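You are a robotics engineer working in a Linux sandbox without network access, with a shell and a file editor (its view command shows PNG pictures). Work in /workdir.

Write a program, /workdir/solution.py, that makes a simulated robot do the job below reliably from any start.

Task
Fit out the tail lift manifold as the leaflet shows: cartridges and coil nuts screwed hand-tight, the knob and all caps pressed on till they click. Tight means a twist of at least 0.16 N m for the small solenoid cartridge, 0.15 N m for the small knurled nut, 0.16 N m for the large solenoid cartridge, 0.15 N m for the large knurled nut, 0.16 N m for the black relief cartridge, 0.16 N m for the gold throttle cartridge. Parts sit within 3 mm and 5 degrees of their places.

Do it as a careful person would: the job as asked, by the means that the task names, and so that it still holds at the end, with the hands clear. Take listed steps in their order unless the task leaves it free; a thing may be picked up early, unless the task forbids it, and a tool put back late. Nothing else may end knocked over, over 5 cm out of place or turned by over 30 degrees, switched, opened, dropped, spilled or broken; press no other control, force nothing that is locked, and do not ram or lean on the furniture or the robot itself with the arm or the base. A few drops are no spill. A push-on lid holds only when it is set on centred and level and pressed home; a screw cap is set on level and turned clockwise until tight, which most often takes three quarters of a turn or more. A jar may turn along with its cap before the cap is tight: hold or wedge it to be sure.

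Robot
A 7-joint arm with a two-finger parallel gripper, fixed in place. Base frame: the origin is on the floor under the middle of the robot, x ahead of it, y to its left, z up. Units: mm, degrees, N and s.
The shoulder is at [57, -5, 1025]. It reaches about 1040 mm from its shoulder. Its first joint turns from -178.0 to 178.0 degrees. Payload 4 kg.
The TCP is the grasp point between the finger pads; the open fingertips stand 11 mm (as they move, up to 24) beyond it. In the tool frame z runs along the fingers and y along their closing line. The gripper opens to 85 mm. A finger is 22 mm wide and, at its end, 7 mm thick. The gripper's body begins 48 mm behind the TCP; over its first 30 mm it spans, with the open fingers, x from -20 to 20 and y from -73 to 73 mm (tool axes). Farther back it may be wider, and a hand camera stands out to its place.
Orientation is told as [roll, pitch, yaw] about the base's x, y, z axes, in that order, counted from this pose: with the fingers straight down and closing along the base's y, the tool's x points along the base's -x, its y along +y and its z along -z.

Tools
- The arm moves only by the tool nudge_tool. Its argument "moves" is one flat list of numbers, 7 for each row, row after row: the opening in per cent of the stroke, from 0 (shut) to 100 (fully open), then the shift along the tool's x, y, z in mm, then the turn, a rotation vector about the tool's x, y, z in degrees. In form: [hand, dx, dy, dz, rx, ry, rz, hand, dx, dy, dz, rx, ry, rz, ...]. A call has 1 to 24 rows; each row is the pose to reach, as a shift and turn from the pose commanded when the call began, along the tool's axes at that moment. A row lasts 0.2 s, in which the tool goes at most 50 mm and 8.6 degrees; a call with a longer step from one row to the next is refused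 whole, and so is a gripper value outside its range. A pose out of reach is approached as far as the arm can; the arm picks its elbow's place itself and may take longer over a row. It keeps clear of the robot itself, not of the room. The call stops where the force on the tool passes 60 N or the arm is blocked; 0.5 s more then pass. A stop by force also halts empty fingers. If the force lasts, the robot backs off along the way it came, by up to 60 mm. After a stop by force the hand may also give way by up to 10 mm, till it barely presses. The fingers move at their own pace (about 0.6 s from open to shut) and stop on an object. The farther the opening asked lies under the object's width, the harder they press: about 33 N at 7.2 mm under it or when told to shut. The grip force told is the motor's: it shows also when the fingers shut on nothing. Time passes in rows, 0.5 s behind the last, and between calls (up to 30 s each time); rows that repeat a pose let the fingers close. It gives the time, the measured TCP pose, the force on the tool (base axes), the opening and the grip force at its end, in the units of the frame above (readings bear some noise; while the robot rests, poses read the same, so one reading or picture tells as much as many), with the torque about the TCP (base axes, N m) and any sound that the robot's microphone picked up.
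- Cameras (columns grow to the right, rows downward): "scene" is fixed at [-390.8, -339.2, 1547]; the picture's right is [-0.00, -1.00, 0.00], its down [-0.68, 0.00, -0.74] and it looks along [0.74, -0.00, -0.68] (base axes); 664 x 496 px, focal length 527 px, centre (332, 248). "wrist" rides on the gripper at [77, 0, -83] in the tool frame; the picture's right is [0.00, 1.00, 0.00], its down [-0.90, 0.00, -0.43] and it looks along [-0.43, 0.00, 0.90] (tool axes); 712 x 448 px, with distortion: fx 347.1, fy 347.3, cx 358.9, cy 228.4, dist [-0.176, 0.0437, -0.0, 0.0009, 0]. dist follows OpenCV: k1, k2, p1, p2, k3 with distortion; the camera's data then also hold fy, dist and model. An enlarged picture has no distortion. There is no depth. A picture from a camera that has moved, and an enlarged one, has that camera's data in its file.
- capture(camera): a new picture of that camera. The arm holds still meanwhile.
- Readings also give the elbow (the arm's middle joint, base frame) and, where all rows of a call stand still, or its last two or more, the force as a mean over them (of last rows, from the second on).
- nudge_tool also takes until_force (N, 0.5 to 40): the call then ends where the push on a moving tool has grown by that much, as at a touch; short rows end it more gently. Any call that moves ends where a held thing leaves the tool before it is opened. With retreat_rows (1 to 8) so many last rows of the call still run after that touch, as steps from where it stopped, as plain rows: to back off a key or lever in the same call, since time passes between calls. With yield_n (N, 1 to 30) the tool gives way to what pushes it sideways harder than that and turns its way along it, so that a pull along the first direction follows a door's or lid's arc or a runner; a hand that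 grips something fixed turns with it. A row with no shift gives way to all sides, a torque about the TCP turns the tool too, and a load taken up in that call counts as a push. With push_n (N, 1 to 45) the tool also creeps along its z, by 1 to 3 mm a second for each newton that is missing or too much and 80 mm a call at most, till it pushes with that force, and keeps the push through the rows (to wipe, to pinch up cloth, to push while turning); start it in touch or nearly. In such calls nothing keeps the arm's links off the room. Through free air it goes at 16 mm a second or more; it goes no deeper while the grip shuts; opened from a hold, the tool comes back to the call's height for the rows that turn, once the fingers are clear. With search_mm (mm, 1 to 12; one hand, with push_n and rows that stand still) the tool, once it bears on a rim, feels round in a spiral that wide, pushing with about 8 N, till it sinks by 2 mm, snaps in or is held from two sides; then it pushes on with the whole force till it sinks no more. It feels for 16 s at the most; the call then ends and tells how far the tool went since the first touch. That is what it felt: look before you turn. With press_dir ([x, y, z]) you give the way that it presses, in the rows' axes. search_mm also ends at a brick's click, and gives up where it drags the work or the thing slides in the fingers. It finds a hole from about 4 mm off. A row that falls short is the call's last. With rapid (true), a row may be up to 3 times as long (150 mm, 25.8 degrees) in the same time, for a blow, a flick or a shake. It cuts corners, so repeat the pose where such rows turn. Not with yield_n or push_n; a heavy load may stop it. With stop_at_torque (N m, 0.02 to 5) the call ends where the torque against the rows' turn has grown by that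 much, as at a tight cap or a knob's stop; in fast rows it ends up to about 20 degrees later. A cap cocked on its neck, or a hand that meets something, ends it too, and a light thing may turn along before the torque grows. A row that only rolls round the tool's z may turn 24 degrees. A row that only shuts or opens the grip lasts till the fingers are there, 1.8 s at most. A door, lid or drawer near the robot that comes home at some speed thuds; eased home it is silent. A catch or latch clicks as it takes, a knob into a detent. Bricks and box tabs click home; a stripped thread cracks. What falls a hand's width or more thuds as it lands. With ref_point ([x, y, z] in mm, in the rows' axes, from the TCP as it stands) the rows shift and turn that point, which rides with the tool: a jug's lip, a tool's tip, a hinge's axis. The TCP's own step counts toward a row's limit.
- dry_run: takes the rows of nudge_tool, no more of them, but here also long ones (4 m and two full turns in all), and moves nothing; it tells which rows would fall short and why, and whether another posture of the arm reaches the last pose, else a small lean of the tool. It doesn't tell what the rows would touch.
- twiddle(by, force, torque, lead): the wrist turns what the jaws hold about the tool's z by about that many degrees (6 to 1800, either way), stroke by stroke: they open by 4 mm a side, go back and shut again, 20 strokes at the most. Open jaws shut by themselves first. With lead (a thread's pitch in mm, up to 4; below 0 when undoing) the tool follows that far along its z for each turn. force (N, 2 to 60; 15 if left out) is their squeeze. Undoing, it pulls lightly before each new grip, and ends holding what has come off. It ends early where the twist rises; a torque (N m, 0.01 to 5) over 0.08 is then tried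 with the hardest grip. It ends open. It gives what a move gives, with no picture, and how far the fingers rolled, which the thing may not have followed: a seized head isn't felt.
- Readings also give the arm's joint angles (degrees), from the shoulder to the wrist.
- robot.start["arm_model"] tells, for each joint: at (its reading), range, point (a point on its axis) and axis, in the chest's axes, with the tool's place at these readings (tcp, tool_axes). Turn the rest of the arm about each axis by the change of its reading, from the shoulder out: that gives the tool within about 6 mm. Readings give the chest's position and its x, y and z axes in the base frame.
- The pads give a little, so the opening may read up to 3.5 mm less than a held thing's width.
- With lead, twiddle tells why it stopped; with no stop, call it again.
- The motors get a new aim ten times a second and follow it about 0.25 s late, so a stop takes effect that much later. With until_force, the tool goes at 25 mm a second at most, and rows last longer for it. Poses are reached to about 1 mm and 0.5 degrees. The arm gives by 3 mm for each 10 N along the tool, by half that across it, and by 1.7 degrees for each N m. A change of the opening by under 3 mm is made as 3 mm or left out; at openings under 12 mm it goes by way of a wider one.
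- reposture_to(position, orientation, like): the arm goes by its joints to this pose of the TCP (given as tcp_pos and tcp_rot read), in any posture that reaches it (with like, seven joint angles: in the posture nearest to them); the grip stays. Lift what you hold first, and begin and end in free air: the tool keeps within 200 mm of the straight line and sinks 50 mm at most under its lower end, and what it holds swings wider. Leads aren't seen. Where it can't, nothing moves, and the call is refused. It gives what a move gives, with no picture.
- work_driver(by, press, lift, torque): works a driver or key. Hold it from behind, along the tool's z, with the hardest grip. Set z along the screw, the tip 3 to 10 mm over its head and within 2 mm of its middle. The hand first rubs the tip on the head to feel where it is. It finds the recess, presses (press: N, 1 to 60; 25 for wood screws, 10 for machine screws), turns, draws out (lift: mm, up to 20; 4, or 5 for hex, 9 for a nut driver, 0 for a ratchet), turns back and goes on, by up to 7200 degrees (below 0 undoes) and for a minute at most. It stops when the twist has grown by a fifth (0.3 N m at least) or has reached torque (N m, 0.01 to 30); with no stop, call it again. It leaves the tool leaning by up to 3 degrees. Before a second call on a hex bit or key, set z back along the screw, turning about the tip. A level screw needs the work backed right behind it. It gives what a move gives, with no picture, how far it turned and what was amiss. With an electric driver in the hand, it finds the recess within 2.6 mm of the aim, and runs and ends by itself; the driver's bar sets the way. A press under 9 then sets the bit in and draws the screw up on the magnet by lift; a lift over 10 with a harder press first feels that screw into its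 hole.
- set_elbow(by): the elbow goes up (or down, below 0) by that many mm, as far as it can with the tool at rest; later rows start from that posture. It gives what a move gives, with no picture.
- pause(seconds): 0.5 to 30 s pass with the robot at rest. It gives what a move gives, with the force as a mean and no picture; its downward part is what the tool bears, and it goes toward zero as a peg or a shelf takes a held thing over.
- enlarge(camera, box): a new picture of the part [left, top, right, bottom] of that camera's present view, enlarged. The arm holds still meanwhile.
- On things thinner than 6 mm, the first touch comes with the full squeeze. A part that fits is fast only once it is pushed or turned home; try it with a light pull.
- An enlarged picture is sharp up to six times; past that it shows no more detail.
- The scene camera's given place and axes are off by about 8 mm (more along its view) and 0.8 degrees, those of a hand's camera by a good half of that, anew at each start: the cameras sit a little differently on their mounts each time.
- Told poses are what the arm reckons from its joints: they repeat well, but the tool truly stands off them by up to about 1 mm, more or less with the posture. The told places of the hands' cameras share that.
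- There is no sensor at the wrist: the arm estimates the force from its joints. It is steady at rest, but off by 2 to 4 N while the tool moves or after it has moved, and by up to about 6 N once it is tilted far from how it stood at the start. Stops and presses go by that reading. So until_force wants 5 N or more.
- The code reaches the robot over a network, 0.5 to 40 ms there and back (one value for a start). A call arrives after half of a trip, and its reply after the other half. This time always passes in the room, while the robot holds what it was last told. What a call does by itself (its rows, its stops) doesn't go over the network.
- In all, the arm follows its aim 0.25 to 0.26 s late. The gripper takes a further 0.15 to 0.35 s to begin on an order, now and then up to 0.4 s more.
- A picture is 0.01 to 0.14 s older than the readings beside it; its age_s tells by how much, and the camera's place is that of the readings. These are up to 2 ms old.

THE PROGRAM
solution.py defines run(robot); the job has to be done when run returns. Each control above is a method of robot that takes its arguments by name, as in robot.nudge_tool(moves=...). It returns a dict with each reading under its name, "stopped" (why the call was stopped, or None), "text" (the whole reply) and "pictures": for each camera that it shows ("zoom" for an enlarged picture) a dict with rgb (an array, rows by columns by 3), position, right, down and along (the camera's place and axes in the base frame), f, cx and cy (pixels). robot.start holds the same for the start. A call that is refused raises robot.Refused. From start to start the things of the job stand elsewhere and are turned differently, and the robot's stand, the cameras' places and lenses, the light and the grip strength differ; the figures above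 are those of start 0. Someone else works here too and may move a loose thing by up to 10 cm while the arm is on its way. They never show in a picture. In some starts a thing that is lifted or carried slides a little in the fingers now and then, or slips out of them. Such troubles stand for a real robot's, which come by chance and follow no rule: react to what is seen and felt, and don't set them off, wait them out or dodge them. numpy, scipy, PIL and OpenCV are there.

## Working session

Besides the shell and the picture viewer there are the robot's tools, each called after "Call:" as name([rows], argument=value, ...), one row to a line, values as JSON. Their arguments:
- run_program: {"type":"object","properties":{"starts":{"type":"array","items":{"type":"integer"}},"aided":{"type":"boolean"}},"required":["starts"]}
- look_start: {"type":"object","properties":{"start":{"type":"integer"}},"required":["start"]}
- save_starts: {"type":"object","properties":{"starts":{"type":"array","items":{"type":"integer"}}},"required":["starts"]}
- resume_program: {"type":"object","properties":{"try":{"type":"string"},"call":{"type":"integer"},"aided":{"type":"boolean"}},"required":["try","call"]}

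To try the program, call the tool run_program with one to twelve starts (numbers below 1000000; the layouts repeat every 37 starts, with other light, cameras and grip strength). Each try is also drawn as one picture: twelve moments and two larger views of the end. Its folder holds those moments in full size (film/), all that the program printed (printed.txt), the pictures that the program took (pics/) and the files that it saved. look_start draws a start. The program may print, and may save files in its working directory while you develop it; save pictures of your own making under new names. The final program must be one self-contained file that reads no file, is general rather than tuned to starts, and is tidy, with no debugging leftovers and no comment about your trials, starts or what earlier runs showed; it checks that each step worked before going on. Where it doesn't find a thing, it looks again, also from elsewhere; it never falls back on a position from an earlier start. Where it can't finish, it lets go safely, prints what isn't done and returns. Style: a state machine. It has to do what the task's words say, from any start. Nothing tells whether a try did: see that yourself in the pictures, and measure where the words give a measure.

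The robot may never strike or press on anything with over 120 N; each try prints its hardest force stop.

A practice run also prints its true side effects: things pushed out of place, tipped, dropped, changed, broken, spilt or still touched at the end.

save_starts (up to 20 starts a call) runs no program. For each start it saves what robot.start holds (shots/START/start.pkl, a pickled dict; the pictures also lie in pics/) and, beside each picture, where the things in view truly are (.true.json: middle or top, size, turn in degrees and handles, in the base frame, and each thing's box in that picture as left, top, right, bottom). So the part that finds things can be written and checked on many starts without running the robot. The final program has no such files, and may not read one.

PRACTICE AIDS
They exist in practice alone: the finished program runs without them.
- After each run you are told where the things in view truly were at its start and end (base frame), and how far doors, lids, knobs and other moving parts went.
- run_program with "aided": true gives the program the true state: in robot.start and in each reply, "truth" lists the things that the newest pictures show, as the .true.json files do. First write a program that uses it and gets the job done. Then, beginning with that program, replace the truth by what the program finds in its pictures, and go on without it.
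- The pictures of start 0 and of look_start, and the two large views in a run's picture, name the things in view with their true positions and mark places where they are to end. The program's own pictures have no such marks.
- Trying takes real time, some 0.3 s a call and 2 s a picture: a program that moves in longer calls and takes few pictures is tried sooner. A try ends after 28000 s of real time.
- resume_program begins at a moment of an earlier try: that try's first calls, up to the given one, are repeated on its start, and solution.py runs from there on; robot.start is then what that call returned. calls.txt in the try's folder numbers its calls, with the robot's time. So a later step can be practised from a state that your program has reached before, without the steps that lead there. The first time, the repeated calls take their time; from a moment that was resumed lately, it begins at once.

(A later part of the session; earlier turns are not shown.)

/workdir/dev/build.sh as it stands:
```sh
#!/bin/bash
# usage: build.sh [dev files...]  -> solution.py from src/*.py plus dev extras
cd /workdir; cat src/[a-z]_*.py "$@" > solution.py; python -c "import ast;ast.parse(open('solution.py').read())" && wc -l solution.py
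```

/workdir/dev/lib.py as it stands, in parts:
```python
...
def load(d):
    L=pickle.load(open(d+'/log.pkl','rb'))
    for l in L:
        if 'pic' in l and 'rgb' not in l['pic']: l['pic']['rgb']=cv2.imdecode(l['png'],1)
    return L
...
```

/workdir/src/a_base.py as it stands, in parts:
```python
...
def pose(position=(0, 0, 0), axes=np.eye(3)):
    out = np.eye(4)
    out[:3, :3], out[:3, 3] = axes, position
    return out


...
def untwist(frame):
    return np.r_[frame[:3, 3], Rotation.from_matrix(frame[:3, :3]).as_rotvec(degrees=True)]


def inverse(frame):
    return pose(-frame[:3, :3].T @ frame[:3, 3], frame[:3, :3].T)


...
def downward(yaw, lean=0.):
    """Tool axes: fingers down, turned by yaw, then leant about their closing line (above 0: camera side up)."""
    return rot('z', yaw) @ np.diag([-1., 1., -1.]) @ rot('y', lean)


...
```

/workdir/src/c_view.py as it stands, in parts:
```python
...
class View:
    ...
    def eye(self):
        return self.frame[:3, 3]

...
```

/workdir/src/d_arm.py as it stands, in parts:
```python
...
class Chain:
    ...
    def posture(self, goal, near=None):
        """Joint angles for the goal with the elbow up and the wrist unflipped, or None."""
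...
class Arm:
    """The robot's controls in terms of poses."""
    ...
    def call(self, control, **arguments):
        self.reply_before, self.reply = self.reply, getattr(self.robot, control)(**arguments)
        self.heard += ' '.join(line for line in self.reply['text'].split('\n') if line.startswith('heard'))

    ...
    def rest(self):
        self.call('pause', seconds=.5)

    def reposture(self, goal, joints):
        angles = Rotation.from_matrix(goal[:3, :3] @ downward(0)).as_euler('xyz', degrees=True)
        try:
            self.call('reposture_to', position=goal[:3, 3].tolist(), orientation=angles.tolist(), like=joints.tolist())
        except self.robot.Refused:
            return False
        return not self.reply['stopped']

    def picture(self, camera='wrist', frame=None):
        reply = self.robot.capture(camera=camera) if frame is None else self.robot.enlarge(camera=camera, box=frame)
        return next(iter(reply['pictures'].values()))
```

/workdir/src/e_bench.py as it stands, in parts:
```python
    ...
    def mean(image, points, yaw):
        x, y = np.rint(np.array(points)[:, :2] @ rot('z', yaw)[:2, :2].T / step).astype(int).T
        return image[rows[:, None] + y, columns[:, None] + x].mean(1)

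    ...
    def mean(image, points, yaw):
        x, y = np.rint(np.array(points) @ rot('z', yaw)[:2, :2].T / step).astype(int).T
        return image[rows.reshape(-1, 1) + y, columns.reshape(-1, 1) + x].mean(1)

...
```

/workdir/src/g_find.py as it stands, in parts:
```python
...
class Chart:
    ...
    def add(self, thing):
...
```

```bash
cd /workdir && grep -l -i twiddle runs/*/out.txt runs/*/printed.txt 2>/dev/null; grep -h -i -A3 twiddle runs/0*/out.txt runs/0*/printed.txt 2>/dev/null | cut -c1-420 | head -50; cat dev/x2.py | head -50
```

```text
runs/008_start0/out.txt
runs/009_start0/out.txt
twiddle [ 396.5 -433.2 836.2] F [-0.5, -0.1, 1.3] T [0.0, 0.1, -0.15] w 41.2 ff 0.0 t 89.8 fingers rolled: 720.0 | strokes: 5
[0.7, 0.2, -45.2] [-26.7, 51.6, 49.4, 82.3, -41.5, 65.6, -142.2]
  truth [([397.0, -432.0, 809.0], 135.0, 0)]
twiddle [ 396.3 -432.9 835.4] F [-0.3, 0.9, 0.4] T [-0.13, 0.1, -0.04] w 41.2 ff 0.0 t 129.7 fingers rolled: 342.0 | strokes: 4 | stopped: the twist at the wrist rose to the torque asked for
[0.2, -0.9, 20.0] [-33.5, 47.3, 35.0, 82.6, -30.3, 59.7, -84.6]
  truth [([397.0, -432.0, 807.0], 140.0, 0)]
go [ 396.4 -432.9 835.4] err [0.1 0. 0. ] [0. 0. 0.] F [-0.2, 1.0, 0.4] T [-0.12, 0.1, -0.04] w 47.2 ff 0.1 t 131.2
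--
twiddle [ 545.1 -284.5 869.7] F [0.2, 1.3, 0.8] T [-0.26, -0.03, -0.13] w 20.0 ff 0.1 t 215.6 fingers rolled: 720.0 | strokes: 5
[0.2, -0.5, -45.3] [-5.3, 49.8, 49.6, 78.0, -38.7, 69.1, -167.2]
  truth [([545.0, -284.0, 830.0], -45.0, 0)]
twiddle [ 546.2 -283.6 868.4] F [-0.1, 0.5, -0.7] T [-0.1, 0.04, -0.1] w 20.0 ff 0.0 t 268.5 fingers rolled: 436.0 | strokes: 5 | stopped: it turns too hard, or the strokes slip, at about 0.21 N m
[-0.2, -0.7, 26.3] [-12.3, 45.9, 34.6, 77.5, -27.5, 64.4, -103.2]
  truth [([545.0, -284.0, 828.0], -35.0, 0)]
go [ 546.3 -283.6 868.4] err [0.1 0. 0. ] [0. 0. 0.] F [-0.1, 0.7, -0.6] T [-0.13, 0.03, -0.1] w 30.0 ff 0.0 t 270.0
--
twiddle [ 445.1 -383.5 835.4] F [1.8, 0.0, 1.1] T [-0.01, 0.34, -0.13] w 52.5 ff 0.1 t 410.1 fingers rolled: 980.0 | strokes: 6
[0.9, -0.4, -54.9] [-17.1, 52.3, 53.6, 84.6, -45.4, 65.8, -155.9]
  truth [([446.0, -383.0, 815.0], -115.0, 0)]
twiddle [ 445.2 -384. 835.2] F [0.0, -0.2, -0.1] T [0.01, 0.06, 0.0] w 48.5 ff 0.0 t 435.3 fingers rolled: 99.0 | strokes: 3 | stopped: the twist at the wrist rose to the torque asked for
[-0.6, 0.0, 79.7] [-32.7, 44.3, 22.0, 83.7, -19.0, 55.2, -40.6]
  truth [([446.0, -383.0, 814.0], 139.0, 0)]
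grip [ 726.1 -218.6 765.3] F [-0.1, -0.7, 1.3] T [0.05, 0.09, -0.04] w 24.8 ff 32.7 t 446.9
--
twiddle [ 544.9 -284.1 910.6] F [0.4, 0.4, 0.8] T [-0.12, 0.11, -0.06] w 39.2 ff 0.0 t 568.6 fingers rolled: 960.0 | strokes: 6
[-0.2, -0.7, -35.2] [-4.7, 47.1, 51.3, 75.0, -36.4, 73.8, -159.1]
  truth [([545.0, -284.0, 884.0], 123.0, 0)]
  truth [([548.0, -288.0, 851.0], -152.0, 0)]
twiddle [ 544.8 -283.9 908.9] F [0.9, 1.0, 1.0] T [-0.14, 0.27, -0.02] w 39.2 ff 0.1 t 640.5 fingers rolled: 900.0 | strokes: 6
[-0.8, -0.2, -35.8] [-4.6, 47.5, 51.3, 74.5, -35.9, 74.2, -160.3]
  truth [([545.0, -284.0, 880.0], -58.0, 0)]
  truth [([548.0, -288.0, 851.0], -152.0, 0)]
twiddle [ 544.8 -284.2 907.5] F [-0.5, -0.9, -0.1] T [0.13, 0.14, 0.03] w 38.8 ff 0.0 t 702.9 fingers rolled: 540.0 | strokes: 6 | stopped: the twist at the wrist rose to the torque asked for
[0.6, 0.7, 128.5] [-23.9, 40.4, 11.4, 74.0, -7.3, 65.8, -15.9]
  truth [([545.0, -284.0, 878.0], 106.0, 0)]
  truth [([547.0, -289.0, 851.0], -162.0, 0)]
def short(r):
    out=[]
    for l in r['text'].split('\n'):
        k=l.split(':')[0]
        if k in ('time_s','tcp_pos','tcp_rot','contact_force','width','elbow','chest position','chest axes','truth','wrist_torque','finger_force','joint angles','mean force') or k.startswith('joints allow'): continue
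        if l.startswith('stopped in row') and 'as was asked; the commanded pose now lies' in l: l=l[:18]+' force'
        out.append(l)
    return ' | '.join(out)
class B(A):
    def __init__(s, robot):
        A.__init__(s, robot); s.last=robot.pause(seconds=.5); s.cmd = pose_of(s.last)
    def show(s, tag, p=None, R=None):
        p0, Ra = pose_of(s.last); r=s.last
        e = '' if p is None else f"err {p0-p} {Rot.from_matrix(R.T @ Ra).as_rotvec(degrees=True).round(1)}"
        print(' '.join(f"{tag} {p0} {e} F {r['contact_force']} T {r['wrist_torque']} w {r['width']} ff {r['finger_force']} t {r['time_s']} {short(r)}".split()))
    def go(s, p, R, hand=None, step=45., rstep=8., hold=0, show=True, **kw):
        if hand is not None: s.hand = hand
        p = np.array(p, float)
        while True:
            p0, Ra = s.cmd
            d = Ra.T @ (p - p0); w = Rot.from_matrix(Ra.T @ R).as_rotvec(degrees=True)
            n = max(1, int(np.ceil(max(np.linalg.norm(d) / step, np.linalg.norm(w) / rstep))))
            v = np.ones(n) if step<20 else np.r_[.3,.7,np.ones(max(0,n-2)),.7,.3]
            u = np.cumsum(v)/v.sum(); done=len(u)<=24-hold; u=u[:24-hold]
            rows = [[s.hand, *(d * k), *(w * k)] for k in u]
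            rows += [rows[-1]] * hold
            s.last = s.r.nudge_tool(moves=[float(x) for r in rows for x in r], **kw)
            s.cmd = (p0+Ra@d*u[-1], Ra@Rot.from_rotvec(w*u[-1],degrees=True).as_matrix())
            if s.last['stopped'] or 'push_n' in kw or np.linalg.norm(pose_of(s.last)[0]-s.cmd[0])>12: s.cmd=pose_of(s.last); break
            if done: break
        if show or s.last['stopped'] or np.linalg.norm(pose_of(s.last)[0]-p)>2: s.show('go',p,R)
        return s.last
    def rel(s, d, **kw): return s.go(s.cmd[0] + d, s.cmd[1], **kw)
    def jump(s,p,R):
        if repost(s,p,R): s.cmd=(np.array(p,float),R)
    def wait(s,t=.5): s.last=s.r.pause(seconds=t)
    def tw(s,**kw):
        s.last=s.r.twiddle(**kw); s.cmd=pose_of(s.last); s.hand=s.last['width']/.85; s.show('twiddle'); print(s.last['tcp_rot'],s.last['joint angles'])
def tru(a,name,cam='wrist'):
    T=[t for t in a.r.capture(camera=cam)['truth'] if t['name']==name]
    print('  truth',[(t['centre'],t['yaw'],t['tilt']) for t in T]); return T
def scene(a,X,half,tag=''):
    P=a.r.start['pictures']['scene'] if 'scene' in a.r.start.get('pictures',{}) else a.r.capture(camera='scene')['pictures']['scene']
    c=proj(P,X)[0]; h=max(42,half*P['f']/((X-P['position'])@P['along'])); w=h*664/496
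    return a.pic('scene',[c[0]-w,c[1]-h,c[0]+w,c[1]+h],tag)
```

```bash
cd /workdir && awk '/^SET_ON black relief/,/^CHOOSE small coil spacer/' runs/014_start0/out.txt | grep -E "^[A-Z]|torque|stopped|fit" | cut -c1-200 | awk '{ if ($0 ~ /n3 \{.stop_at_torque/ && $0 !~ /stopped/) next; print }' | sed -e 's/the commanded.*//' -e "s/'stop_at_torque'/sat/" | head -90
```

```text
SET_ON black relief cartridge at RV t=683 real=390 cpu=94
    c454 689s nudge n20 {'until_force': 7} p[48.94 22.44 55.7 ] w36.8 F[ 0.7  3.4 -2.9] T-0.46 j[-106   79  -76   86   25   54 -102] stopped in row 7: the force on the tool changed by as much as was a
    c455 699s nudge n3 {'push_n': 10, 'search_mm': 3} p[46.75 23.36 27.2 ] w36.8 F[-1.2  2.   2.1] T-0.36 j[-105   80  -73   85   24   52  -99] stopped in row 3: it sank and bears again, or is held fr
SCREW black relief cartridge at RV t=702 real=399 cpu=94
    fit sighted/turn [ 0.46 -0.14 -0.52 -0.02  0.03  0.04] share 0.89
    c470 726s nudge n13 {sat: 0.1} p[35.57 25.89 29.8 ] w32.0 F[0.3 1.  0.7] T0.06 j[ -14   56   62   84  -50   70 -103] stopped in row 13: the torque grew by the amount asked; the comman
    fit sighted/turn [-0.26  0.01  0.05  0.05  0.03  0.04] share 0.93
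    c486 752s nudge n24 {sat: 0.3} p[34.44 26.31 29.4 ] w32.0 F[ 0.8 -4.2 -0.1] T0.05 j[-24  47  37  84 -30  60  -8]  
    c494 766s nudge n24 {sat: 0.3} p[35.   26.45 29.1 ] w36.0 F[-1.5 -3.6  1.9] T-0.13 j[-43  43   3  83  -2  54 -29]  
    c502 779s nudge n24 {sat: 0.3} p[35.36 26.52 29.  ] w36.5 F[ 1.1 -3.  -0.6] T-0.07 j[-64  49 -35  82  30  59 -54]  
    c510 792s nudge n24 {sat: 0.3} p[35.22 25.81 29.1 ] w32.0 F[-1.  -1.6  2.7] T0.06 j[-74  58 -60  81  51  70 -68]  
    c518 807s nudge n24 {sat: 0.3} p[35.22 25.96 28.3 ] w36.5 F[ 1.6  0.3 -1.2] T-0.15 j[-74  59 -62  82  53  71 -69]  
    c526 821s nudge n24 {sat: 0.3} p[35.08 26.1  27.5 ] w36.5 F[ 0.  -2.5  2.3] T0.0 j[-75  61 -64  81  56  72 -71]  
    c533 835s nudge n24 {sat: 0.3} p[35.15 26.17 27.6 ] w32.0 F[ 0.  -3.1  0.3] T-0.06 j[-75  61 -65  82  56  73 -70]  
    c541 849s nudge n24 {sat: 0.3} p[35.15 25.88 27.2 ] w36.5 F[-0.6 -1.   0.4] T-0.13 j[-76  62 -67  81  58  74 -71]  
    c547 862s nudge n24 {sat: 0.3} p[35.5  26.38 27.1 ] w36.5 F[ 0.2 -2.4  2.1] T-0.01 j[-76  63 -69  81  60  76 -72]  
    c555 875s nudge n24 {sat: 0.3} p[35.36 26.66 26.4 ] w32.0 F[-0.4 -1.1  0.8] T-0.31 j[-77  66 -73  81  63  78 -55] stopped in row 19: the torque grew by the amount asked; 
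INSPECT black relief cartridge at RV t=879 real=472 cpu=95
    fit sighted/inspect [ 0.46 -0.13 -0.3   0.07 -0.01 -0.03] share 0.94
CHOOSE small solenoid cartridge at SV1 t=880 real=473 cpu=96
APPROACH small solenoid cartridge at SV1 t=880 real=479 cpu=101
    fit settle/approach [ 0.04 -0.16 -0.12 -0.   -0.41 -0.5 ] share 0.61
TAKE small solenoid cartridge at SV1 t=891 real=484 cpu=102
    fit settle/take [ 0.06 -0.26  0.05  0.    0.53  0.  ] share 0.67
CARRY_OVER small solenoid cartridge at SV1 t=902 real=488 cpu=102
    fit measure_hold/carry_over [ 0.86  0.07  0.08 -0.11  0.15  0.2 ] share 0.78
    fit measure_hold/carry_over [-0.01  0.   -0.03 -0.    0.   -0.3 ] share 0.78
    fit measure_hold/carry_over [ 0.06 -0.02 -0.11 -0.05  0.07  0.04] share 0.80
    fit sighted/carry_over [ 0.96  1.17  0.59 -0.03  0.01 -0.07] share 0.84
SET_ON small solenoid cartridge at SV1 t=908 real=493 cpu=103
    c584 914s nudge n20 {'until_force': 7} p[-112.12   12.83   79.9 ] w12.8 F[-0.9 -0.1  1.7] T0.04 j[-34  49 -45 111  98  78  38] stopped in row 6: the force on the tool changed by as much as was ask
    c585 924s nudge n3 {'push_n': 10, 'search_mm': 3} p[-110.43   15.66   49.4 ] w12.8 F[-0.2 -0.6  1. ] T-0.14 j[-31  53 -41 112 103  79  31] stopped in row 3: it sank and bears again, or is held fro
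SCREW small solenoid cartridge at SV1 t=927 real=502 cpu=103
    fit sighted/turn [ 0.24 -0.13 -0.35 -0.01  0.02  0.01] share 0.95
    c599 942s nudge n13 {sat: 0.1} p[-105.29   26.77   63.8 ] w12.8 F[-0.2 -0.6  1.2] T-0.12 j[-34  43  -7  76   5  61  56] stopped in row 4: the torque grew by the amount asked; the comm
    fit sighted/turn [-0.47  0.63 -0.08 -0.    0.01  0.01] share 0.95
    c612 963s nudge n24 {sat: 0.42} p[-111.42   19.19   33.2 ] w26.8 F[ 0.3 -3.6  0.1] T0.13 j[ 14  51  54  96 -28  39 -43]  
    c620 979s nudge n24 {sat: 0.42} p[-112.2    18.98   32.1 ] w30.5 F[ 1.3 -3.6  1.6] T0.09 j[ 15  51  55  96 -28  39 -44]  
    c628 994s nudge n24 {sat: 0.42} p[-112.27   18.49   32.1 ] w30.8 F[-0.3 -4.   0.5] T0.01 j[ 16  52  57  96 -30  39 -42]  
    c636 1008s nudge n24 {sat: 0.42} p[-111.64   18.84   32.5 ] w27.2 F[ 1.6 -5.8  0.6] T-0.01 j[ 16  52  56  96 -30  39 -41]  
    c644 1023s nudge n24 {sat: 0.42} p[-112.77   18.13   31.4 ] w29.5 F[ 2.  -3.8  0.7] T0.03 j[ 16  52  57  97 -31  39 -41]  
    c652 1038s nudge n24 {sat: 0.42} p[-112.13   18.77   31.3 ] w30.5 F[ 1.8 -4.3  0.7] T-0.08 j[ 15  52  56  95 -30  40 -42]  
    c660 1053s nudge n24 {sat: 0.42} p[-111.85   18.77   31.  ] w30.8 F[ 1.8 -4.3  1.5] T-0.16 j[ 16  52  58  96 -32  39 -40]  
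    c668 1067s nudge n24 {sat: 0.42} p[-112.27   18.63   30.5 ] w26.8 F[ 2.8 -5.5  1. ] T-0.03 j[ 16  53  58  96 -32  40 -40]  
    c676 1083s nudge n24 {sat: 0.42} p[-111.71   19.34   30.1 ] w30.5 F[ 0.4 -4.7  1. ] T0.1 j[ 16  53  58  96 -32  40 -40]  
    c684 1098s nudge n24 {sat: 0.42} p[-111.85   19.05   30.7 ] w30.8 F[ 1.7 -4.6  0.4] T-0.07 j[ 17  53  59  96 -33  40 -39]  
    c692 1113s nudge n24 {sat: 0.42} p[-111.78   19.12   30.6 ] w27.2 F[ 1.1 -4.1 -0.6] T-0.02 j[ 16  53  58  95 -33  41 -39]  
    c700 1129s nudge n24 {sat: 0.42} p[-111.99   18.49   29.5 ] w30.5 F[ 1.8 -4.   1. ] T0.11 j[ 17  53  59  96 -35  40 -38]  
    c708 1144s nudge n24 {sat: 0.42} p[-108.87   16.51   29.  ] w30.8 F[-1.5  0.   1.4] T-0.15 j[ 10  44  46 105 -34  25 -14] stopped in row 18: the torque grew by the amount asked; the c
INSPECT small solenoid cartridge at SV1 t=1149 real=591 cpu=104
    fit sighted/inspect [-0.31  0.49 -0.03 -0.    0.05  0.02] share 0.90
CHOOSE large solenoid cartridge at SV2 t=1150 real=593 cpu=104
MAKE_ROOM large solenoid cartridge at SV2 t=1150 real=598 cpu=109
APPROACH large solenoid cartridge at SV2 t=1150 real=598 cpu=109
    fit settle/approach [-0.1  -0.28  0.08 -0.   -0.33 -0.06] share 0.54
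APPROACH large solenoid cartridge at SV2 t=1159 real=603 cpu=111
    fit settle/approach [ 0.07  0.08  0.16  0.   -0.35  0.07] share 0.55
TAKE large solenoid cartridge at SV2 t=1163 real=607 cpu=112
    fit settle/take [-0.19  0.1   1.36 -0.    1.04  0.39] share 0.54
CARRY_OVER large solenoid cartridge at SV2 t=1175 real=611 cpu=112
    fit measure_hold/carry_over [-0.75  0.37 -0.81  0.   -0.55  0.06] share 0.48
    fit measure_hold/carry_over [-0.01 -0.02 -0.01 -0.   -0.    0.07] share 0.46
    fit measure_hold/carry_over [-0.    0.2   0.07  0.02  0.09 -0.09] share 0.52
    fit measure_hold/carry_over [-0.93  0.5  -1.53 -0.01 -2.35  0.14] share 0.57
    fit measure_hold/carry_over [-0.   -0.01  0.02 -0.    0.    0.04] share 0.57
    fit measure_hold/carry_over [ 0.09  0.08  0.   -0.    0.15  0.04] share 0.54
    fit measure_hold/carry_over [-2.6   0.56 -0.99 -0.   -5.45  0.12] share 0.73
    fit measure_hold/carry_over [-0.03 -0.02 -0.04 -0.   -0.    0.26] share 0.77
    fit measure_hold/carry_over [ 0.01  0.03 -0.07  0.05 -0.36  0.04] share 0.78
PUT_ASIDE large solenoid cartridge at SV2 t=1179 real=614 cpu=113
CHOOSE large solenoid cartridge at SV2 t=1186 real=617 cpu=113
APPROACH large solenoid cartridge at SV2 t=1186 real=623 cpu=119
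    fit settle/approach [ 0.03  0.19  0.53  0.   -0.22  0.22] share 0.67
TAKE large solenoid cartridge at SV2 t=1200 real=629 cpu=119
    fit settle/take [0.45 0.29 0.54 0.   0.03 0.  ] share 0.72
CARRY_OVER large solenoid cartridge at SV2 t=1211 real=633 cpu=120
    fit measure_hold/carry_over [-0.26  0.82 -0.5  -0.07 -0.49  0.03] share 0.72
    fit measure_hold/carry_over [-0.    0.01  0.01 -0.   -0.    0.11] share 0.71
    fit measure_hold/carry_over [ 0.09  0.   -0.07 -0.02 -0.08 -0.  ] share 0.76
    fit sighted/carry_over [-0.15  0.04  0.74 -0.01 -0.01 -0.02] share 0.93
SET_ON large solenoid cartridge at SV2 t=1220 real=638 cpu=120
    c765 1228s nudge n19 {'until_force': 7} p[-28.99  28.39  27.  ] w41.5 F[2.4 3.6 0.4] T-0.14 j[-41  58  31  71 -56  88 -37] stopped in row 19: the force on the tool changed by as much as was asked;
SCREW large solenoid cartridge at SV2 t=1232 real=643 cpu=120
    fit sighted/turn [-0.01 -0.1  -0.07 -0.    0.04 -0.01] share 1.00
    c780 1251s nudge n13 {sat: 0.1} p[-35.85  27.32 101.6 ] w12.5 F[1.2 0.8 2.3] T-0.07 j[-27  39  19  77 -14  66  68] stopped in row 5: the torque grew by the amount asked; 
    fit sighted/turn [-0.68 -0.59  0.51 -0.    0.04  0.03] share 0.98
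    c793 1271s nudge n24 {sat: 0.42} p[-28.42  22.87  32.9 ] w40.8 F[ 6.8 -2.6  1.8] T-0.08 j[-48  38   4 100 -43  39  98]  
    c801 1287s nudge n24 {sat: 0.42} p[-27.92  22.52  32.8 ] w40.8 F[ 7.6 -3.2  0.9] T0.0 j[-49  38   3 100 -42  38  98]  
    c808 1301s nudge n24 {sat: 0.42} p[-27.99  22.73  31.7 ] w36.0 F[ 8.1 -3.8  1.4] T0.05 j[-50  38   2  99 -40  38  96]  
    c816 1316s nudge n24 {sat: 0.42} p[-28.49  22.8   31.6 ] w40.8 F[ 9.6 -2.  -0.3] T-0.04 j[-51  39   0 100 -40  37  96]  
```

```bash
cd /workdir && grep -h -o "stopped in row[^|]*" runs/00[5-9]*/out.txt runs/01*/out.txt | sed -e 's/[0-9.-]\+/N/g' | cut -c1-330 | sort | uniq -c | sort -rn | head -12; grep -h "search_mm" runs/014_start0/out.txt | head -2 | cut -c150-700; tail -12 runs/014_start0/printed.txt | cut -c1-900; head -5 runs/014_start0/calls.txt | cut -c1-300
```

```text
     12 stopped in row N: force
      8 stopped in row N: the force on the tool changed by as much as was asked; the commanded po 
      5 stopped in row N: the torque grew by the amount asked; the commanded pose is now the meas 
      5 stopped in row N: the force on the tool changed by as much as was asked; the commanded pose now lies on the row's line, as far along as the tool got"]
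      5 stopped in row N: the force on the tool changed by as much as was asked; the commanded pose now lies on the row's line, as far along as the tool got F [N, N, N] w N t N N []
      3 stopped in row N: the torque grew by the amount asked; the commanded pose is now the measu 
      3 stopped in row N: the force on the tool changed by as much as was asked; the commanded pos 
      1 stopped in row N: it sank and bears again, or is held from two sides; the commanded pose i  time_s: N tcp_pos: [N, N, N] tcp_rot: [N, N, N] contact_force: [N, N, N] mean force: [N, N, N] wrist_torque: [N, N, N] width: N finger_force: N joint angles: [N, N, N, N, N, N, N] elbow: [N, N, N] joints a
      1 stopped in row N: it sank and bears again, or is held from two sides; the commanded pose i  time_s: N tcp_pos: [N, N, N] tcp_rot: [N, N, N] contact_force: [N, N, N] mean force: [N, N, N] wrist_torque: [N, N, N] width: N finger_force: N joint angles: [N, N, N, N, N, N, N] elbow: [N, N, N] joint
      1 stopped in row N: it sank and bears again, or is held from two sides; the commanded pose i  time_s: N tcp_pos: [N, N, N] tcp_rot: [N, N, N] contact_force: [N, N, N] mean force: [N, N, N] wrist_torque: [N, N, N] width: N finger_force: N joint angles: [N, N, N, N, N, N, N] elbow: [N, N, N] join
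w 3: it sank and bears again, or is held from two sides; the commanded pose i  time_s: 416.7 tcp_pos: [387.3, -441.4, 835.1] tcp_rot: [0.2, -61.7, 44.3] contact_force: [0.8, 0.3, 3.6] mean force: [0.67, 3.22, 4.35] wrist_torque: [-0.12, 0.24, 0.12] width: 31.2 finger_force: 32.7 joint angles: [-78.7, 69.9, -1.1, 56.9, -47.2, 95.2, -43.0] elbow: [131.9, -388.0, 1170.1] joints a
ed in row 3: it sank and bears again, or is held from two sides; the commanded pose i  time_s: 698.8 tcp_pos: [435.1, -389.1, 835.2] tcp_rot: [-0.9, -52.7, 31.7] contact_force: [-1.2, 2.0, 2.1] mean force: [1.44, 3.0, 6.06] wrist_torque: [-0.26, 0.15, -0.36] width: 36.8 finger_force: 32.8 joint angles: [-105.1, 80.3, -73.1, 85.2, 24.0, 51.7, -98.9] elbow: [-57.9, -397.0, 1101.8] joint
left ['large coil spacer at SV2', 'small valve coil at SV1', 'large valve coil at SV2', 'small knurled nut at SV1', 'large knurled nut at SV2', 'orange tamper cap at RV', 'green throttle knob at FC'] t=1511 real=765
1 1.3 s nudge_tool
2 11.2 s reposture_to
3 12.2 s pause
4 12.2 s capture
5 16.0 s nudge_tool
```

```bash
cd /workdir && grep -h " err " runs/008_start0/out.txt | grep -v stopped | sed -e 's/ F .*//' | head -40
```

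```text
repost [ 450    0 1000] err [ 0.  -0.2 -0.1] [-0.2 -0.1 -0.1] like [-0. 14. -0. 99.  0. 67.  0.] got [-1.2, 14.0, -1.4, 99.2, 0.6, 66.9, -0.3] None 8.0
go [712.8 98.3 828.7] err [-0.67 0.24 -0.11] [0.1 0. 0. ]
go [752.6 92.8 770.7] err [ 0.28 -0.49 -0.08] [ 0.2 -0. -0.1]
go [752.6 93. 771. ] err [ 0.28 -0.29 0.22] [ 0.2 -0. 0. ]
go [752.1 93.3 850.3] err [-0.22 0.01 -0.48] [ 0.1 -0.1 0. ]
go [ 384.2 -442.1 974.9] err [-0.85 -0.17 0.04] [-0.1 0.1 0.1]
go [ 385.2 -441.6 879.5] err [ 0.15 0.33 -0.36] [-0.1 0.1 0.1]
go [ 385.3 -441.6 834.8] err [-1.4 0.6 -0.4] [-0.2 0. 0.1]
go [ 350. -477.6 884.5] err [-1.7 -0.4 -0.2] [-0.2 0. 0.1]
go [ 351.1 -476.9 945. ] err [-0.6 0.3 0.3] [-0.1 0.1 0.1]
go [ 393.6 -432. 947.3] err [-1.25 0.13 -0.7 ] [-0.1 -0.4 0.1]
go [ 392.9 -431.7 838. ] err [-1.95 0.43 -0.69] [-0.1 -0.4 0.2]
go [ 396.4 -432.9 835.4] err [0.1 0. 0. ] [0. 0. 0.]
go [ 395.8 -432.7 915.9] err [-0.5 0.2 0.5] [ 0.1 0. -0. ]
go [809.6 -22.9 816.7] err [ 1.01 -0.78 -0.16] [-0.3 0.1 0.2]
go [857.1 -37.2 766.5] err [ 0.93 -1.44 -0.86] [-0.3 -0. 0.1]
go [857.2 -36.9 766.8] err [ 1.03 -1.14 -0.56] [-0.3 0.1 0.1]
go [857.6 -36.9 847.6] err [ 1.43 -1.14 0.24] [-0.2 -0. 0.1]
go [ 553.6 -274.9 974.2] err [ 0.35 -0.96 -0.66] [ 0.2 0.1 -0. ]
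go [ 553.1 -274.5 879.3] err [-0.15 -0.56 -0.56] [ 0.2 0.2 -0. ]
go [ 553.9 -274.3 833.5] err [ 0.5 1.4 -0.5] [0. 0. 0.]
go [ 588.6 -238.7 883.1] err [ 0.2 2. -0.4] [-0. 0.1 0. ]
go [ 588.6 -239.5 943.8] err [0.2 1.2 0.3] [-0. 0.1 0. ]
go [ 543.7 -283.1 968.5] err [0.25 0.64 0.5 ] [ 0. -0.3 -0. ]
go [ 543.6 -282.1 871.5] err [ 0.15 1.64 -0.9 ] [-0. -0.4 -0.1]
go [ 546.3 -283.6 868.4] err [0.1 0. 0. ] [0. 0. 0.]
go [ 546.1 -283.3 949. ] err [-0.1 0.3 0.6] [0. 0. 0.]
```

```bash
cd /workdir && cat > dev/x4.py <<'EOF'


def run(robot):
    import sys
    np.set_printoptions(precision=2, suppress=True, linewidth=220)
    sys.stdout = open('out.txt', 'w', buffering=1)
    arm = Arm(robot); rng = np.random.default_rng(1)
    for goal in (pose((450, -350, 960), downward(140)), pose((700, 50, 930), downward(170, 30))):
        arm.reposture(goal, arm.chain.posture(goal)); arm.rest()
        cmd = goal.copy(); print('start', untwist(inverse(cmd) @ arm.tcp))
        def step(d, n=1, hold=1, tag='', **kw):
            global CMD
            rows = [[100, *(np.array(d) * (i + 1) / n), 0, 0, 0] for i in range(n)]
            rows += rows[-1:] * hold
            arm.call('nudge_tool', moves=[float(x) for r in rows for x in r], **kw)
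            cmd[:] = cmd @ pose(d)
            print(tag, np.array(d, float), 'err', untwist(inverse(cmd) @ arm.tcp), arm.reply['stopped'] or '')
        for i in range(3): step((0, 0, 0), tag='zero')
        for i in range(8): step((.3, 0, 0), tag='creep')
        for i in range(8): step((-.3, 0, 0), tag='creep')
        for i in range(8): step(rng.uniform(-1.5, 1.5, 3), tag='rand')
        for i in range(4): step((0, 0, 30 * (-1) ** i), 15, 0, tag='slow', until_force=7); arm.rest(); print('   rest', untwist(inverse(cmd) @ arm.tcp))
        for i in range(6): step(rng.uniform(-40, 40, 3), 3, 1, tag='far'); arm.rest(); print('   rest', untwist(inverse(cmd) @ arm.tcp))
    print(arm.reply['text'])
EOF
dev/build.sh dev/x4.py
```

```text
1931 solution.py
```

Call:
run_program(starts=[0], aided=true)

```text
start 0: the program ran to its end; ended at 125 s after 98 calls; force stops 0; side effects: none; picture: runs/015_start0/film.png
truly, at the start (base frame, mm): small coil spacer middle [725.0, -218.0, 744.0], turned -17.0 degrees; small valve coil middle [474.0, -79.0, 760.0], turned 51.0 degrees; large coil spacer middle [259.0, -325.0, 744.0], turned -66.0 degrees; large valve coil middle [424.0, -181.0, 765.0], turned -57.0 degrees; small solenoid cartridge middle [857.0, -36.0, 753.0], turned -106.0 degrees; small knurled nut middle [330.0, -227.0, 747.0], turned -56.0 degrees; large solenoid cartridge middle [666.0, -283.0, 757.0], turned 60.0 degrees; large knurled nut middle [619.0, -62.0, 747.0], turned -69.0 degrees; black relief cartridge middle [797.0, -149.0, 757.0], turned 62.0 degrees; gold throttle cartridge middle [771.0, 91.0, 753.0], turned -97.0 degrees; orange tamper cap middle [186.0, -514.0, 752.0], turned -162.0 degrees; green throttle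 knob middle [346.0, -655.0, 749.0], turned -138.0 degrees; red port cap middle [151.0, -335.0, 748.0], turned -37.0 degrees; yellow port cap middle [406.0, -501.0, 748.0], turned -112.0 degrees; yellow port cap middle [236.0, -547.0, 748.0], turned -109.0 degrees; black port cap middle [228.0, -458.0, 748.0], turned -33.0 degrees
truly, at the end (base frame, mm): small coil spacer middle [725.0, -218.0, 744.0], turned -17.0 degrees; small valve coil middle [474.0, -79.0, 760.0], turned 51.0 degrees; large coil spacer middle [259.0, -325.0, 744.0], turned -66.0 degrees; large valve coil middle [424.0, -181.0, 765.0], turned -57.0 degrees; small solenoid cartridge middle [857.0, -36.0, 753.0], turned -106.0 degrees; small knurled nut middle [330.0, -227.0, 747.0], turned -56.0 degrees; large solenoid cartridge middle [666.0, -283.0, 757.0], turned 60.0 degrees; large knurled nut middle [619.0, -62.0, 747.0], turned -69.0 degrees; black relief cartridge middle [797.0, -149.0, 757.0], turned 62.0 degrees; gold throttle cartridge middle [771.0, 91.0, 753.0], turned -97.0 degrees; orange tamper cap middle [186.0, -514.0, 752.0], turned -162.0 degrees; green throttle knob middle [346.0, -655.0, 749.0], turned -138.0 degrees; red port cap middle [151.0, -335.0, 748.0], turned -37.0 degrees; yellow port cap middle [406.0, -501.0, 748.0], turned -112.0 degrees; yellow port cap middle [236.0, -547.0, 748.0], turned -109.0 degrees; black port cap middle [228.0, -458.0, 748.0], turned -33.0 degrees
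```

```bash
cd /workdir && cut -c1-130 runs/015_start0/out.txt | sed -e 's/  */ /g' | head -120
```

```text
start [ 0.05 -0.56 -0.3 -0.1 -0.1 0.1 ]
zero [0. 0. 0.] err [ 0.05 -0.56 -0.3 -0.1 -0.1 0.1 ] 
zero [0. 0. 0.] err [ 0.05 -0.56 -0.3 -0.1 -0.1 0.1 ] 
zero [0. 0. 0.] err [ 0.05 -0.56 -0.3 -0.1 -0.1 0.1 ] 
creep [0.3 0. 0. ] err [-0.25 -0.56 -0.3 -0.1 -0.1 0.1 ] 
creep [0.3 0. 0. ] err [ 0.22 0.36 -0.3 -0.1 -0.1 0.1 ] 
creep [0.3 0. 0. ] err [-0.07 0.21 -0.3 -0.1 -0.1 0.1 ] 
creep [0.3 0. 0. ] err [-0.37 0.21 -0.3 -0.1 -0.1 0.1 ] 
creep [0.3 0. 0. ] err [ 0.02 -0.36 -0.4 -0.1 -0.1 0.1 ] 
creep [0.3 0. 0. ] err [-0.35 -0.3 -0.4 -0.1 -0.1 0.1 ] 
creep [0.3 0. 0. ] err [-0.65 -0.3 -0.4 -0.1 -0.1 0.1 ] 
creep [0.3 0. 0. ] err [-0.09 0.41 -0.4 -0.1 -0.1 0.1 ] 
creep [-0.3 0. 0. ] err [ 0.21 0.41 -0.5 -0.1 -0.1 0.1 ] 
creep [-0.3 0. 0. ] err [ 0.51 0.41 -0.5 -0.1 -0.1 0.1 ] 
creep [-0.3 0. 0. ] err [ 0.02 -0.36 -0.5 -0.1 -0.1 0.1 ] 
creep [-0.3 0. 0. ] err [ 0.32 -0.36 -0.5 -0.1 -0.1 0.1 ] 
creep [-0.3 0. 0. ] err [-0.14 0.28 -0.2 -0.1 -0.1 0.1 ] 
creep [-0.3 0. 0. ] err [ 0.16 0.28 -0.2 -0.1 -0.1 0.1 ] 
creep [-0.3 0. 0. ] err [ 0.46 0.28 -0.1 -0.1 -0.1 0.1 ] 
creep [-0.3 0. 0. ] err [ 0.04 -0.42 -0.4 -0.1 -0.1 0.1 ] 
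rand [ 0.04 1.35 -1.07] err [-0.09 0.13 -0.33 -0.1 -0.1 0.1 ] 
rand [ 1.35 -0.56 -0.23] err [-0.6 -0.01 -0.2 -0.1 -0.1 0.1 ] 
rand [ 0.98 -0.27 0.15] err [-0.24 0.31 -0.15 -0.1 -0.1 0.1 ] 
rand [-1.42 0.76 0.11] err [ 0.34 0.26 -0.47 -0.1 -0.1 0.1 ] 
rand [-0.51 0.87 -0.59] err [ 0.35 0.2 0.02 -0.1 -0.1 0.1 ] 
rand [-0.14 -1.1 -0.29] err [-0.43 0.51 0.52 -0.1 -0.1 0.1 ] 
rand [-0.89 -0.71 0.75] err [-0.25 0.38 -0.34 -0.1 -0.1 0.1 ] 
rand [-0.66 -0.04 1.44] err [-0.11 -0.19 0.12 -0.1 -0.1 0.1 ] 
slow [ 0. 0. 30.] err [-0.3 -0.42 -0.08 -0.1 -0.1 0.1 ] 
 rest [-0.16 -0.41 -0.48 -0.1 -0.1 0.1 ]
slow [ 0. 0. -30.] err [ 0.13 0.4 0.02 -0.1 -0. 0.1 ] 
 rest [-0.01 0.39 0.32 -0.1 -0.1 0.1 ]
slow [ 0. 0. 30.] err [-0.15 0.37 0.12 -0.1 -0.1 0.1 ] 
 rest [-0.01 0.39 -0.28 -0.1 -0.1 0.1 ]
slow [ 0. 0. -30.] err [ 0.23 0.05 -0.48 -0.1 -0. 0.1 ] 
 rest [ 0.09 0.04 -0.38 -0.1 -0.1 0.1 ]
far [36.93 17.98 3.3 ] err [ 0.19 0.06 -0.08 -0.1 -0.1 0.1 ] 
 rest [-0.01 -0.03 -0.38 -0.1 -0.1 0.1 ]
far [-17.85 -27.15 37.59] err [-0.35 -0.31 -0.57 -0.2 -0.1 0.1 ] 
 rest [-0.36 -0.17 -0.27 -0.1 -0.1 0.1 ]
far [ 1.29 -30.73 9.88] err [-0.22 0.52 0.25 -0.2 -0.1 0.1 ] 
 rest [-0.16 0.6 -0.05 -0.1 -0.1 0.1 ]
far [22.13 9.04 33.38] err [ 0. 0.39 0.37 -0.1 -0.1 0.1 ] 
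 rest [-0.05 0.18 0.17 -0.1 -0.1 0.1 ]
far [-36.83 2.29 -3.25] err [ 0.04 -0. -0.28 -0.1 -0. 0.1 ] 
 rest [ 0.12 -0.07 0.02 -0.1 -0.1 0.1 ]
far [-35.01 11.31 28.21] err [ 0.14 0.76 -0.29 -0.1 -0. 0.1 ] 
 rest [ 0.15 0.61 0.01 -0.1 -0.1 0.1 ]
start [ 0.07 -0.03 0.27 -0.05 -0.2 0.09]
zero [0. 0. 0.] err [ 0.11 -0.13 0.18 -0.05 -0.2 0.09] 
zero [0. 0. 0.] err [ 0.12 -0.03 0.19 -0.05 -0.2 0.09] 
zero [0. 0. 0.] err [ 0.11 -0.13 0.18 -0.05 -0.2 0.09] 
creep [0.3 0. 0. ] err [-0.19 -0.13 0.18 -0.05 -0.2 0.09] 
creep [0.3 0. 0. ] err [-0.54 -0.13 0.26 -0.05 -0.2 0.09] 
creep [0.3 0. 0. ] err [-0.84 -0.13 0.26 -0.05 -0.2 0.09] 
creep [0.3 0. 0. ] err [ 0.16 -0.31 -0.02 -0.05 -0.2 0.09] 
creep [0.3 0. 0. ] err [-0.11 -0.41 -0.12 -0.05 -0.2 0.09] 
creep [0.3 0. 0. ] err [-0.27 -0.42 -0.16 -0.05 -0.2 0.09] 
creep [0.3 0. 0. ] err [-0.71 -0.41 -0.12 -0.05 -0.2 0.09] 
creep [0.3 0. 0. ] err [-0.4 -0.21 0.12 -0.05 -0.2 0.09] 
creep [-0.3 0. 0. ] err [-0.03 -0.12 0.04 -0.05 -0.2 0.09] 
creep [-0.3 0. 0. ] err [ 0.22 -0.12 0.12 -0.05 -0.2 0.09] 
creep [-0.3 0. 0. ] err [ 0.57 -0.12 0.04 -0.05 -0.2 0.09] 
creep [-0.3 0. 0. ] err [ 0.19 -0.11 -0.01 -0.05 -0.2 0.09] 
creep [-0.3 0. 0. ] err [ 0.39 -0.11 0.17 -0.05 -0.2 0.09] 
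creep [-0.3 0. 0. ] err [ 0.31 0.19 -0.28 -0.05 -0.2 0.09] 
creep [-0.3 0. 0. ] err [ 0.51 0.19 -0.11 -0.05 -0.2 0.09] 
creep [-0.3 0. 0. ] err [ 0.86 0.19 -0.2 -0.05 -0.2 0.09] 
rand [ 0.28 -0.72 1.02] err [-0.22 -0.37 -0.29 -0.05 -0.2 0.09] 
rand [0.03 0.03 0.76] err [ 0.12 -0.48 0.32 -0.05 -0.2 0.09] 
rand [-1.06 0.96 0.55] err [-0. -0.47 0.12 -0.05 -0.2 0.09] 
rand [ 0.86 -0.93 0.91] err [-0.1 0.38 -0.11 -0.05 -0.2 0.09] 
rand [-0.93 -1.26 1.07] err [ 0. 0.15 -0.27 -0.05 -0.2 0.09] 
rand [ 1.08 1.13 -0.08] err [-0.05 0.03 0.41 -0.05 -0.2 0.09] 
rand [-0.68 -1.48 0.44] err [ 0.2 0.09 -0.39 -0.05 -0.2 0.09] 
rand [ 0.66 1.01 -0.65] err [ 0.58 -0.01 -0.4 -0.05 -0.2 0.09] 
slow [ 0. 0. 30.] err [-0.19 -0.32 -0.13 -0.05 -0.2 0.09] 
 rest [-0.16 -0.34 0. -0.05 -0.2 0.09]
slow [ 0. 0. -30.] err [ 0.17 0.05 -0.29 -0.05 -0.2 0.09] 
 rest [ 0.14 0.14 -0.19 -0.05 -0.2 0.09]
slow [ 0. 0. 30.] err [ 0.11 -0.24 -0.42 -0.05 -0.2 0.09] 
 rest [ 0.16 -0.32 -0.74 -0.05 -0.2 0.09]
slow [ 0. 0. -30.] err [ 0.2 0.01 0.07 -0.05 -0.2 0.09] 
 rest [ 0.2 0.09 0.3 -0.05 -0.2 0.09]
far [-22.78 11.15 24.4 ] err [-0.65 0.5 -0.22 -0.05 -0.2 0.09] 
 rest [-0.01 0.14 -0.66 -0.05 -0.2 0.09]
far [ 37.09 -27.96 -1.42] err [ 0.1 -0.33 -0.38 -0.05 -0.2 0.09] 
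 rest [-0. -0.12 -0.33 -0.05 -0.2 0.09]
far [31.58 -6.18 7.16] err [-0.23 -0.33 0.33 -0.05 -0.2 0.09] 
 rest [-0.03 -0.33 -0.01 -0.05 -0.2 0.09]
far [-38.04 13.88 33.53] err [ 0.07 -0.33 0.32 -0.05 -0.2 0.09] 
 rest [ 0.39 -0.36 0.16 -0.05 -0.2 0.09]
far [26.15 30.84 12.83] err [ 0.38 -0.55 -0.23 -0.05 -0.2 0.09] 
 rest [ 0.53 -0.55 -0.49 -0.05 -0.2 0.09]
far [-20.36 21.48 -23.07] err [-0.38 0.08 -0.21 -0.05 -0. 0.09] 
 rest [-0.37 -0.13 -0.09 -0.05 -0. 0.09]
time_s: 125.4
tcp_pos: [732.5, 1.8, 887.1]
tcp_rot: [0.0, 30.0, 169.9]
contact_force: [1.1, 2.8, 0.1]
mean force: [1.07, 2.87, 0.06]
wrist_torque: [-0.28, 0.54, -0.27]
width: 85.2
finger_force: 0.0
joint angles: [2.6, 40.2, -0.8, 87.2, 17.3, 24.2, -27.2]
elbow: [332.0, 7.0, 1346.1]
chest position: [-0.1, 0.0, 1024.9]
chest axes: [[1.0, 0.0, 0.0], [0.0, 1.0, 0.0], [0.0, 0.0, 1.0]]
```

```bash
cd /workdir && cat > dev/x4.py <<'EOF'


def run(robot):
    import sys
    np.set_printoptions(precision=2, suppress=True, linewidth=220)
    sys.stdout = open('out.txt', 'w', buffering=1)
    arm = Arm(robot); rng = np.random.default_rng(1)
    goal = pose((430, -400, 900), downward(140))
    arm.reposture(goal, arm.chain.posture(goal)); arm.rest()
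    cmd = goal.copy(); first = None
    for i in range(14):
        d = np.array((.3, 0, 0) if i < 9 else (*rng.uniform(-1, 1, 2), 0)) * (i > 0)
        arm.call('nudge_tool', moves=[100, *map(float, d), 0, 0, 0] * 2); arm.rest()
        cmd = cmd @ pose(d)
        P = arm.picture(frame=[256, 150, 456, 276]); g = np.float32(P['rgb']).mean(2)
        if first is None: first, t0, c0, p0 = g, arm.tcp, cmd, np.array(P['position'])
        w = np.eye(2, 3, dtype=np.float32)
        _, w = cv2.findTransformECC(first, g, w, cv2.MOTION_TRANSLATION, (3, 100, 1e-6), None, 5)
        print('cmd', untwist(inverse(c0) @ cmd)[:3], 'told', untwist(inverse(t0) @ arm.tcp)[:3], 'cam', (np.array(P['position']) - p0) @ t0[:3, :3], 'image', w[::-1, 2] / P['f'] * 190 * (1.1, -1))
EOF
dev/build.sh dev/x4.py
```

```text
1926 solution.py
```

Call:
run_program(starts=[0], aided=true)

```text
start 0: the program ran to its end; ended at 38 s after 44 calls; force stops 0; side effects: none; picture: runs/016_start0/film.png
truly, at the start (base frame, mm): small coil spacer middle [725.0, -218.0, 744.0], turned -17.0 degrees; small valve coil middle [474.0, -79.0, 760.0], turned 51.0 degrees; large coil spacer middle [259.0, -325.0, 744.0], turned -66.0 degrees; large valve coil middle [424.0, -181.0, 765.0], turned -57.0 degrees; small solenoid cartridge middle [857.0, -36.0, 753.0], turned -106.0 degrees; small knurled nut middle [330.0, -227.0, 747.0], turned -56.0 degrees; large solenoid cartridge middle [666.0, -283.0, 757.0], turned 60.0 degrees; large knurled nut middle [619.0, -62.0, 747.0], turned -69.0 degrees; black relief cartridge middle [797.0, -149.0, 757.0], turned 62.0 degrees; gold throttle cartridge middle [771.0, 91.0, 753.0], turned -97.0 degrees; orange tamper cap middle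 [186.0, -514.0, 752.0], turned -162.0 degrees; green throttle knob middle [346.0, -655.0, 749.0], turned -138.0 degrees; red port cap middle [151.0, -335.0, 748.0], turned -37.0 degrees; yellow port cap middle [406.0, -501.0, 748.0], turned -112.0 degrees; yellow port cap middle [236.0, -547.0, 748.0], turned -109.0 degrees; black port cap middle [228.0, -458.0, 748.0], turned -33.0 degrees
truly, at the end (base frame, mm): small coil spacer middle [725.0, -218.0, 744.0], turned -17.0 degrees; small valve coil middle [474.0, -79.0, 760.0], turned 51.0 degrees; large coil spacer middle [259.0, -325.0, 744.0], turned -66.0 degrees; large valve coil middle [424.0, -181.0, 765.0], turned -57.0 degrees; small solenoid cartridge middle [857.0, -36.0, 753.0], turned -106.0 degrees; small knurled nut middle [330.0, -227.0, 747.0], turned -56.0 degrees; large solenoid cartridge middle [666.0, -283.0, 757.0], turned 60.0 degrees; large knurled nut middle [619.0, -62.0, 747.0], turned -69.0 degrees; black relief cartridge middle [797.0, -149.0, 757.0], turned 62.0 degrees; orange tamper cap middle [186.0, -514.0, 752.0], turned -162.0 degrees; green throttle knob middle [346.0, -655.0, 749.0], turned -138.0 degrees; red port cap middle [151.0, -335.0, 748.0], turned -37.0 degrees; yellow port cap middle [406.0, -501.0, 748.0], turned -112.0 degrees; yellow port cap middle [236.0, -547.0, 748.0], turned -109.0 degrees; black port cap middle [228.0, -458.0, 748.0], turned -33.0 degrees; yellow port cap middle [138.0, -643.0, 748.0], turned -171.0 degrees
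```

```bash
cd /workdir && cat runs/016_start0/out.txt
```

```text
cmd [0. 0. 0.] told [0. 0. 0.] cam [0. 0. 0.] image [-0.  0.]
cmd [ 0.3 -0.   0. ] told [0. 0. 0.] cam [0. 0. 0.] image [ 0.01 -0.01]
cmd [ 0.6 -0.   0. ] told [0. 0. 0.] cam [0. 0. 0.] image [0.   0.01]
cmd [ 0.9 -0.   0. ] told [0. 0. 0.] cam [0. 0. 0.] image [0.01 0.  ]
cmd [ 1.2 -0.   0. ] told [ 1.55  0.13 -0.1 ] cam [ 1.32  0.32 -0.2 ] image [1.43 0.08]
cmd [ 1.5 -0.   0. ] told [1.55 0.13 0.  ] cam [ 1.32  0.32 -0.2 ] image [1.44 0.07]
cmd [ 1.8 -0.   0. ] told [1.55 0.13 0.  ] cam [ 1.32  0.32 -0.2 ] image [1.43 0.11]
cmd [ 2.1 -0.   0. ] told [1.55 0.13 0.  ] cam [ 1.32  0.32 -0.2 ] image [1.44 0.09]
cmd [ 2.4 -0.   0. ] told [ 2.17 -0.53 -0.1 ] cam [ 2.1  -0.46  0.  ] image [ 2.22 -0.55]
cmd [2.42 0.9  0.  ] told [ 2.12  0.96 -0.1 ] cam [ 2.03  1.16 -0.3 ] image [2.08 0.81]
cmd [1.71 1.8  0.  ] told [ 1.28  1.67 -0.2 ] cam [ 1.41  1.82 -0.4 ] image [1.3  1.48]
cmd [1.34 1.64 0.  ] told [ 1.28  1.67 -0.2 ] cam [ 1.41  1.82 -0.4 ] image [1.3  1.47]
cmd [1.99 1.46 0.  ] told [ 1.28  1.67 -0.2 ] cam [ 1.41  1.82 -0.4 ] image [1.31 1.47]
cmd [2.09 0.52 0.  ] told [2.12 0.96 0.1 ] cam [ 2.11  1.1  -0.3 ] image [2.1  0.83]
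```

```bash
cd /workdir && awk '/^CARRY_OVER/{print; getline; print}' runs/014_start0/out.txt | grep -o -E "^CARRY_OVER [a-z ]+|w[0-9.]+ F" | paste - - ; grep "^inspect" runs/014_start0/out.txt; python - <<'EOF'
import json,glob
seen={}
for f in sorted(glob.glob('shots/*/pics/*.true.json'))[:12]:
    d=json.load(open(f))
    for t in (d if isinstance(d,list) else d.get('things',d)):
        if isinstance(t,dict) and 'size' in t: seen.setdefault(t['name'],set()).add(tuple(t['size']))
for k,v in seen.items(): print(k,sorted(v)[:4])
EOF
```

```text
CARRY_OVER red port cap at 	w24.0 F
CARRY_OVER yellow port cap at 	w20.8 F
CARRY_OVER yellow port cap at 	w20.8 F
CARRY_OVER black port cap at 	w17.2 F
CARRY_OVER yellow port cap at 	w20.8 F
CARRY_OVER yellow port cap at 	w20.8 F
CARRY_OVER blue port cap at 	w28.0 F
CARRY_OVER gold throttle cartridge at 	w31.2 F
CARRY_OVER black relief cartridge at 	w36.8 F
CARRY_OVER black relief cartridge at 	w36.8 F
CARRY_OVER small solenoid cartridge at 	w12.8 F
CARRY_OVER large solenoid cartridge at 	w41.2 F
CARRY_OVER large solenoid cartridge at 	w41.5 F
CARRY_OVER small coil spacer at 	w24.8 F
CARRY_OVER large coil spacer at 	
inspect red port cap at P [   0.02    0.47    0.8    -0.13   -0.09 -148.95] 1.0
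inspect yellow port cap at A1 [-0.09  0.57  1.04 -0.04  0.09 15.61] 1.0
inspect yellow port cap at B1 [   0.11    0.57    0.88   -0.24   -0.06 -151.51] 1.0
inspect black port cap at M [   0.36    0.65    1.07   -0.25    0.01 -150.9 ] 1.0
inspect yellow port cap at A2 [  0.15   0.24   0.81   0.03   0.13 135.04] 1.0
inspect yellow port cap at B2 [  0.08   0.2    0.68   0.01  -0.09 134.05] 1.0
inspect blue port cap at T [  0.81   0.84   2.34   0.07   0.26 135.4 ] 0.9955357142857143
inspect gold throttle cartridge at FC [ 0.12  0.02 -1.23 -0.18 -0.    4.34] 0.9463087248322147
inspect black relief cartridge at RV [ 0.04 -0.14 -0.84 -0.01  0.02 -2.4 ] 0.6625766871165644
inspect small solenoid cartridge at SV1 [ 0.01 -0.21 -0.7  -0.3   0.38  3.5 ] 0.9583333333333334
inspect large solenoid cartridge at SV2 [ 0.14  0.09  0.06 -0.21  0.23  2.27] 0.5362318840579711
inspect small coil spacer at SV1 [ -0.16   0.44   0.41  -0.8    0.61 165.43] 0.9819004524886877
small coil spacer [(25.0, 25.0, 9.0)]
small valve coil [(37.0, 48.0, 40.0)]
large coil spacer [(28.0, 28.0, 9.0)]
large valve coil [(46.0, 57.0, 50.0)]
small solenoid cartridge [(31.0, 27.0, 112.0)]
small knurled nut [(28.0, 28.0, 15.0)]
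large solenoid cartridge [(42.0, 36.0, 122.0)]
large knurled nut [(31.0, 31.0, 15.0)]
black relief cartridge [(37.0, 32.0, 84.0)]
gold throttle cartridge [(31.0, 27.0, 70.0)]
orange tamper cap [(24.0, 24.0, 39.0)]
green throttle knob [(30.0, 30.0, 18.0)]
red port cap [(24.0, 24.0, 17.0)]
yellow port cap [(21.0, 21.0, 17.0)]
black port cap [(17.0, 17.0, 17.0)]
```

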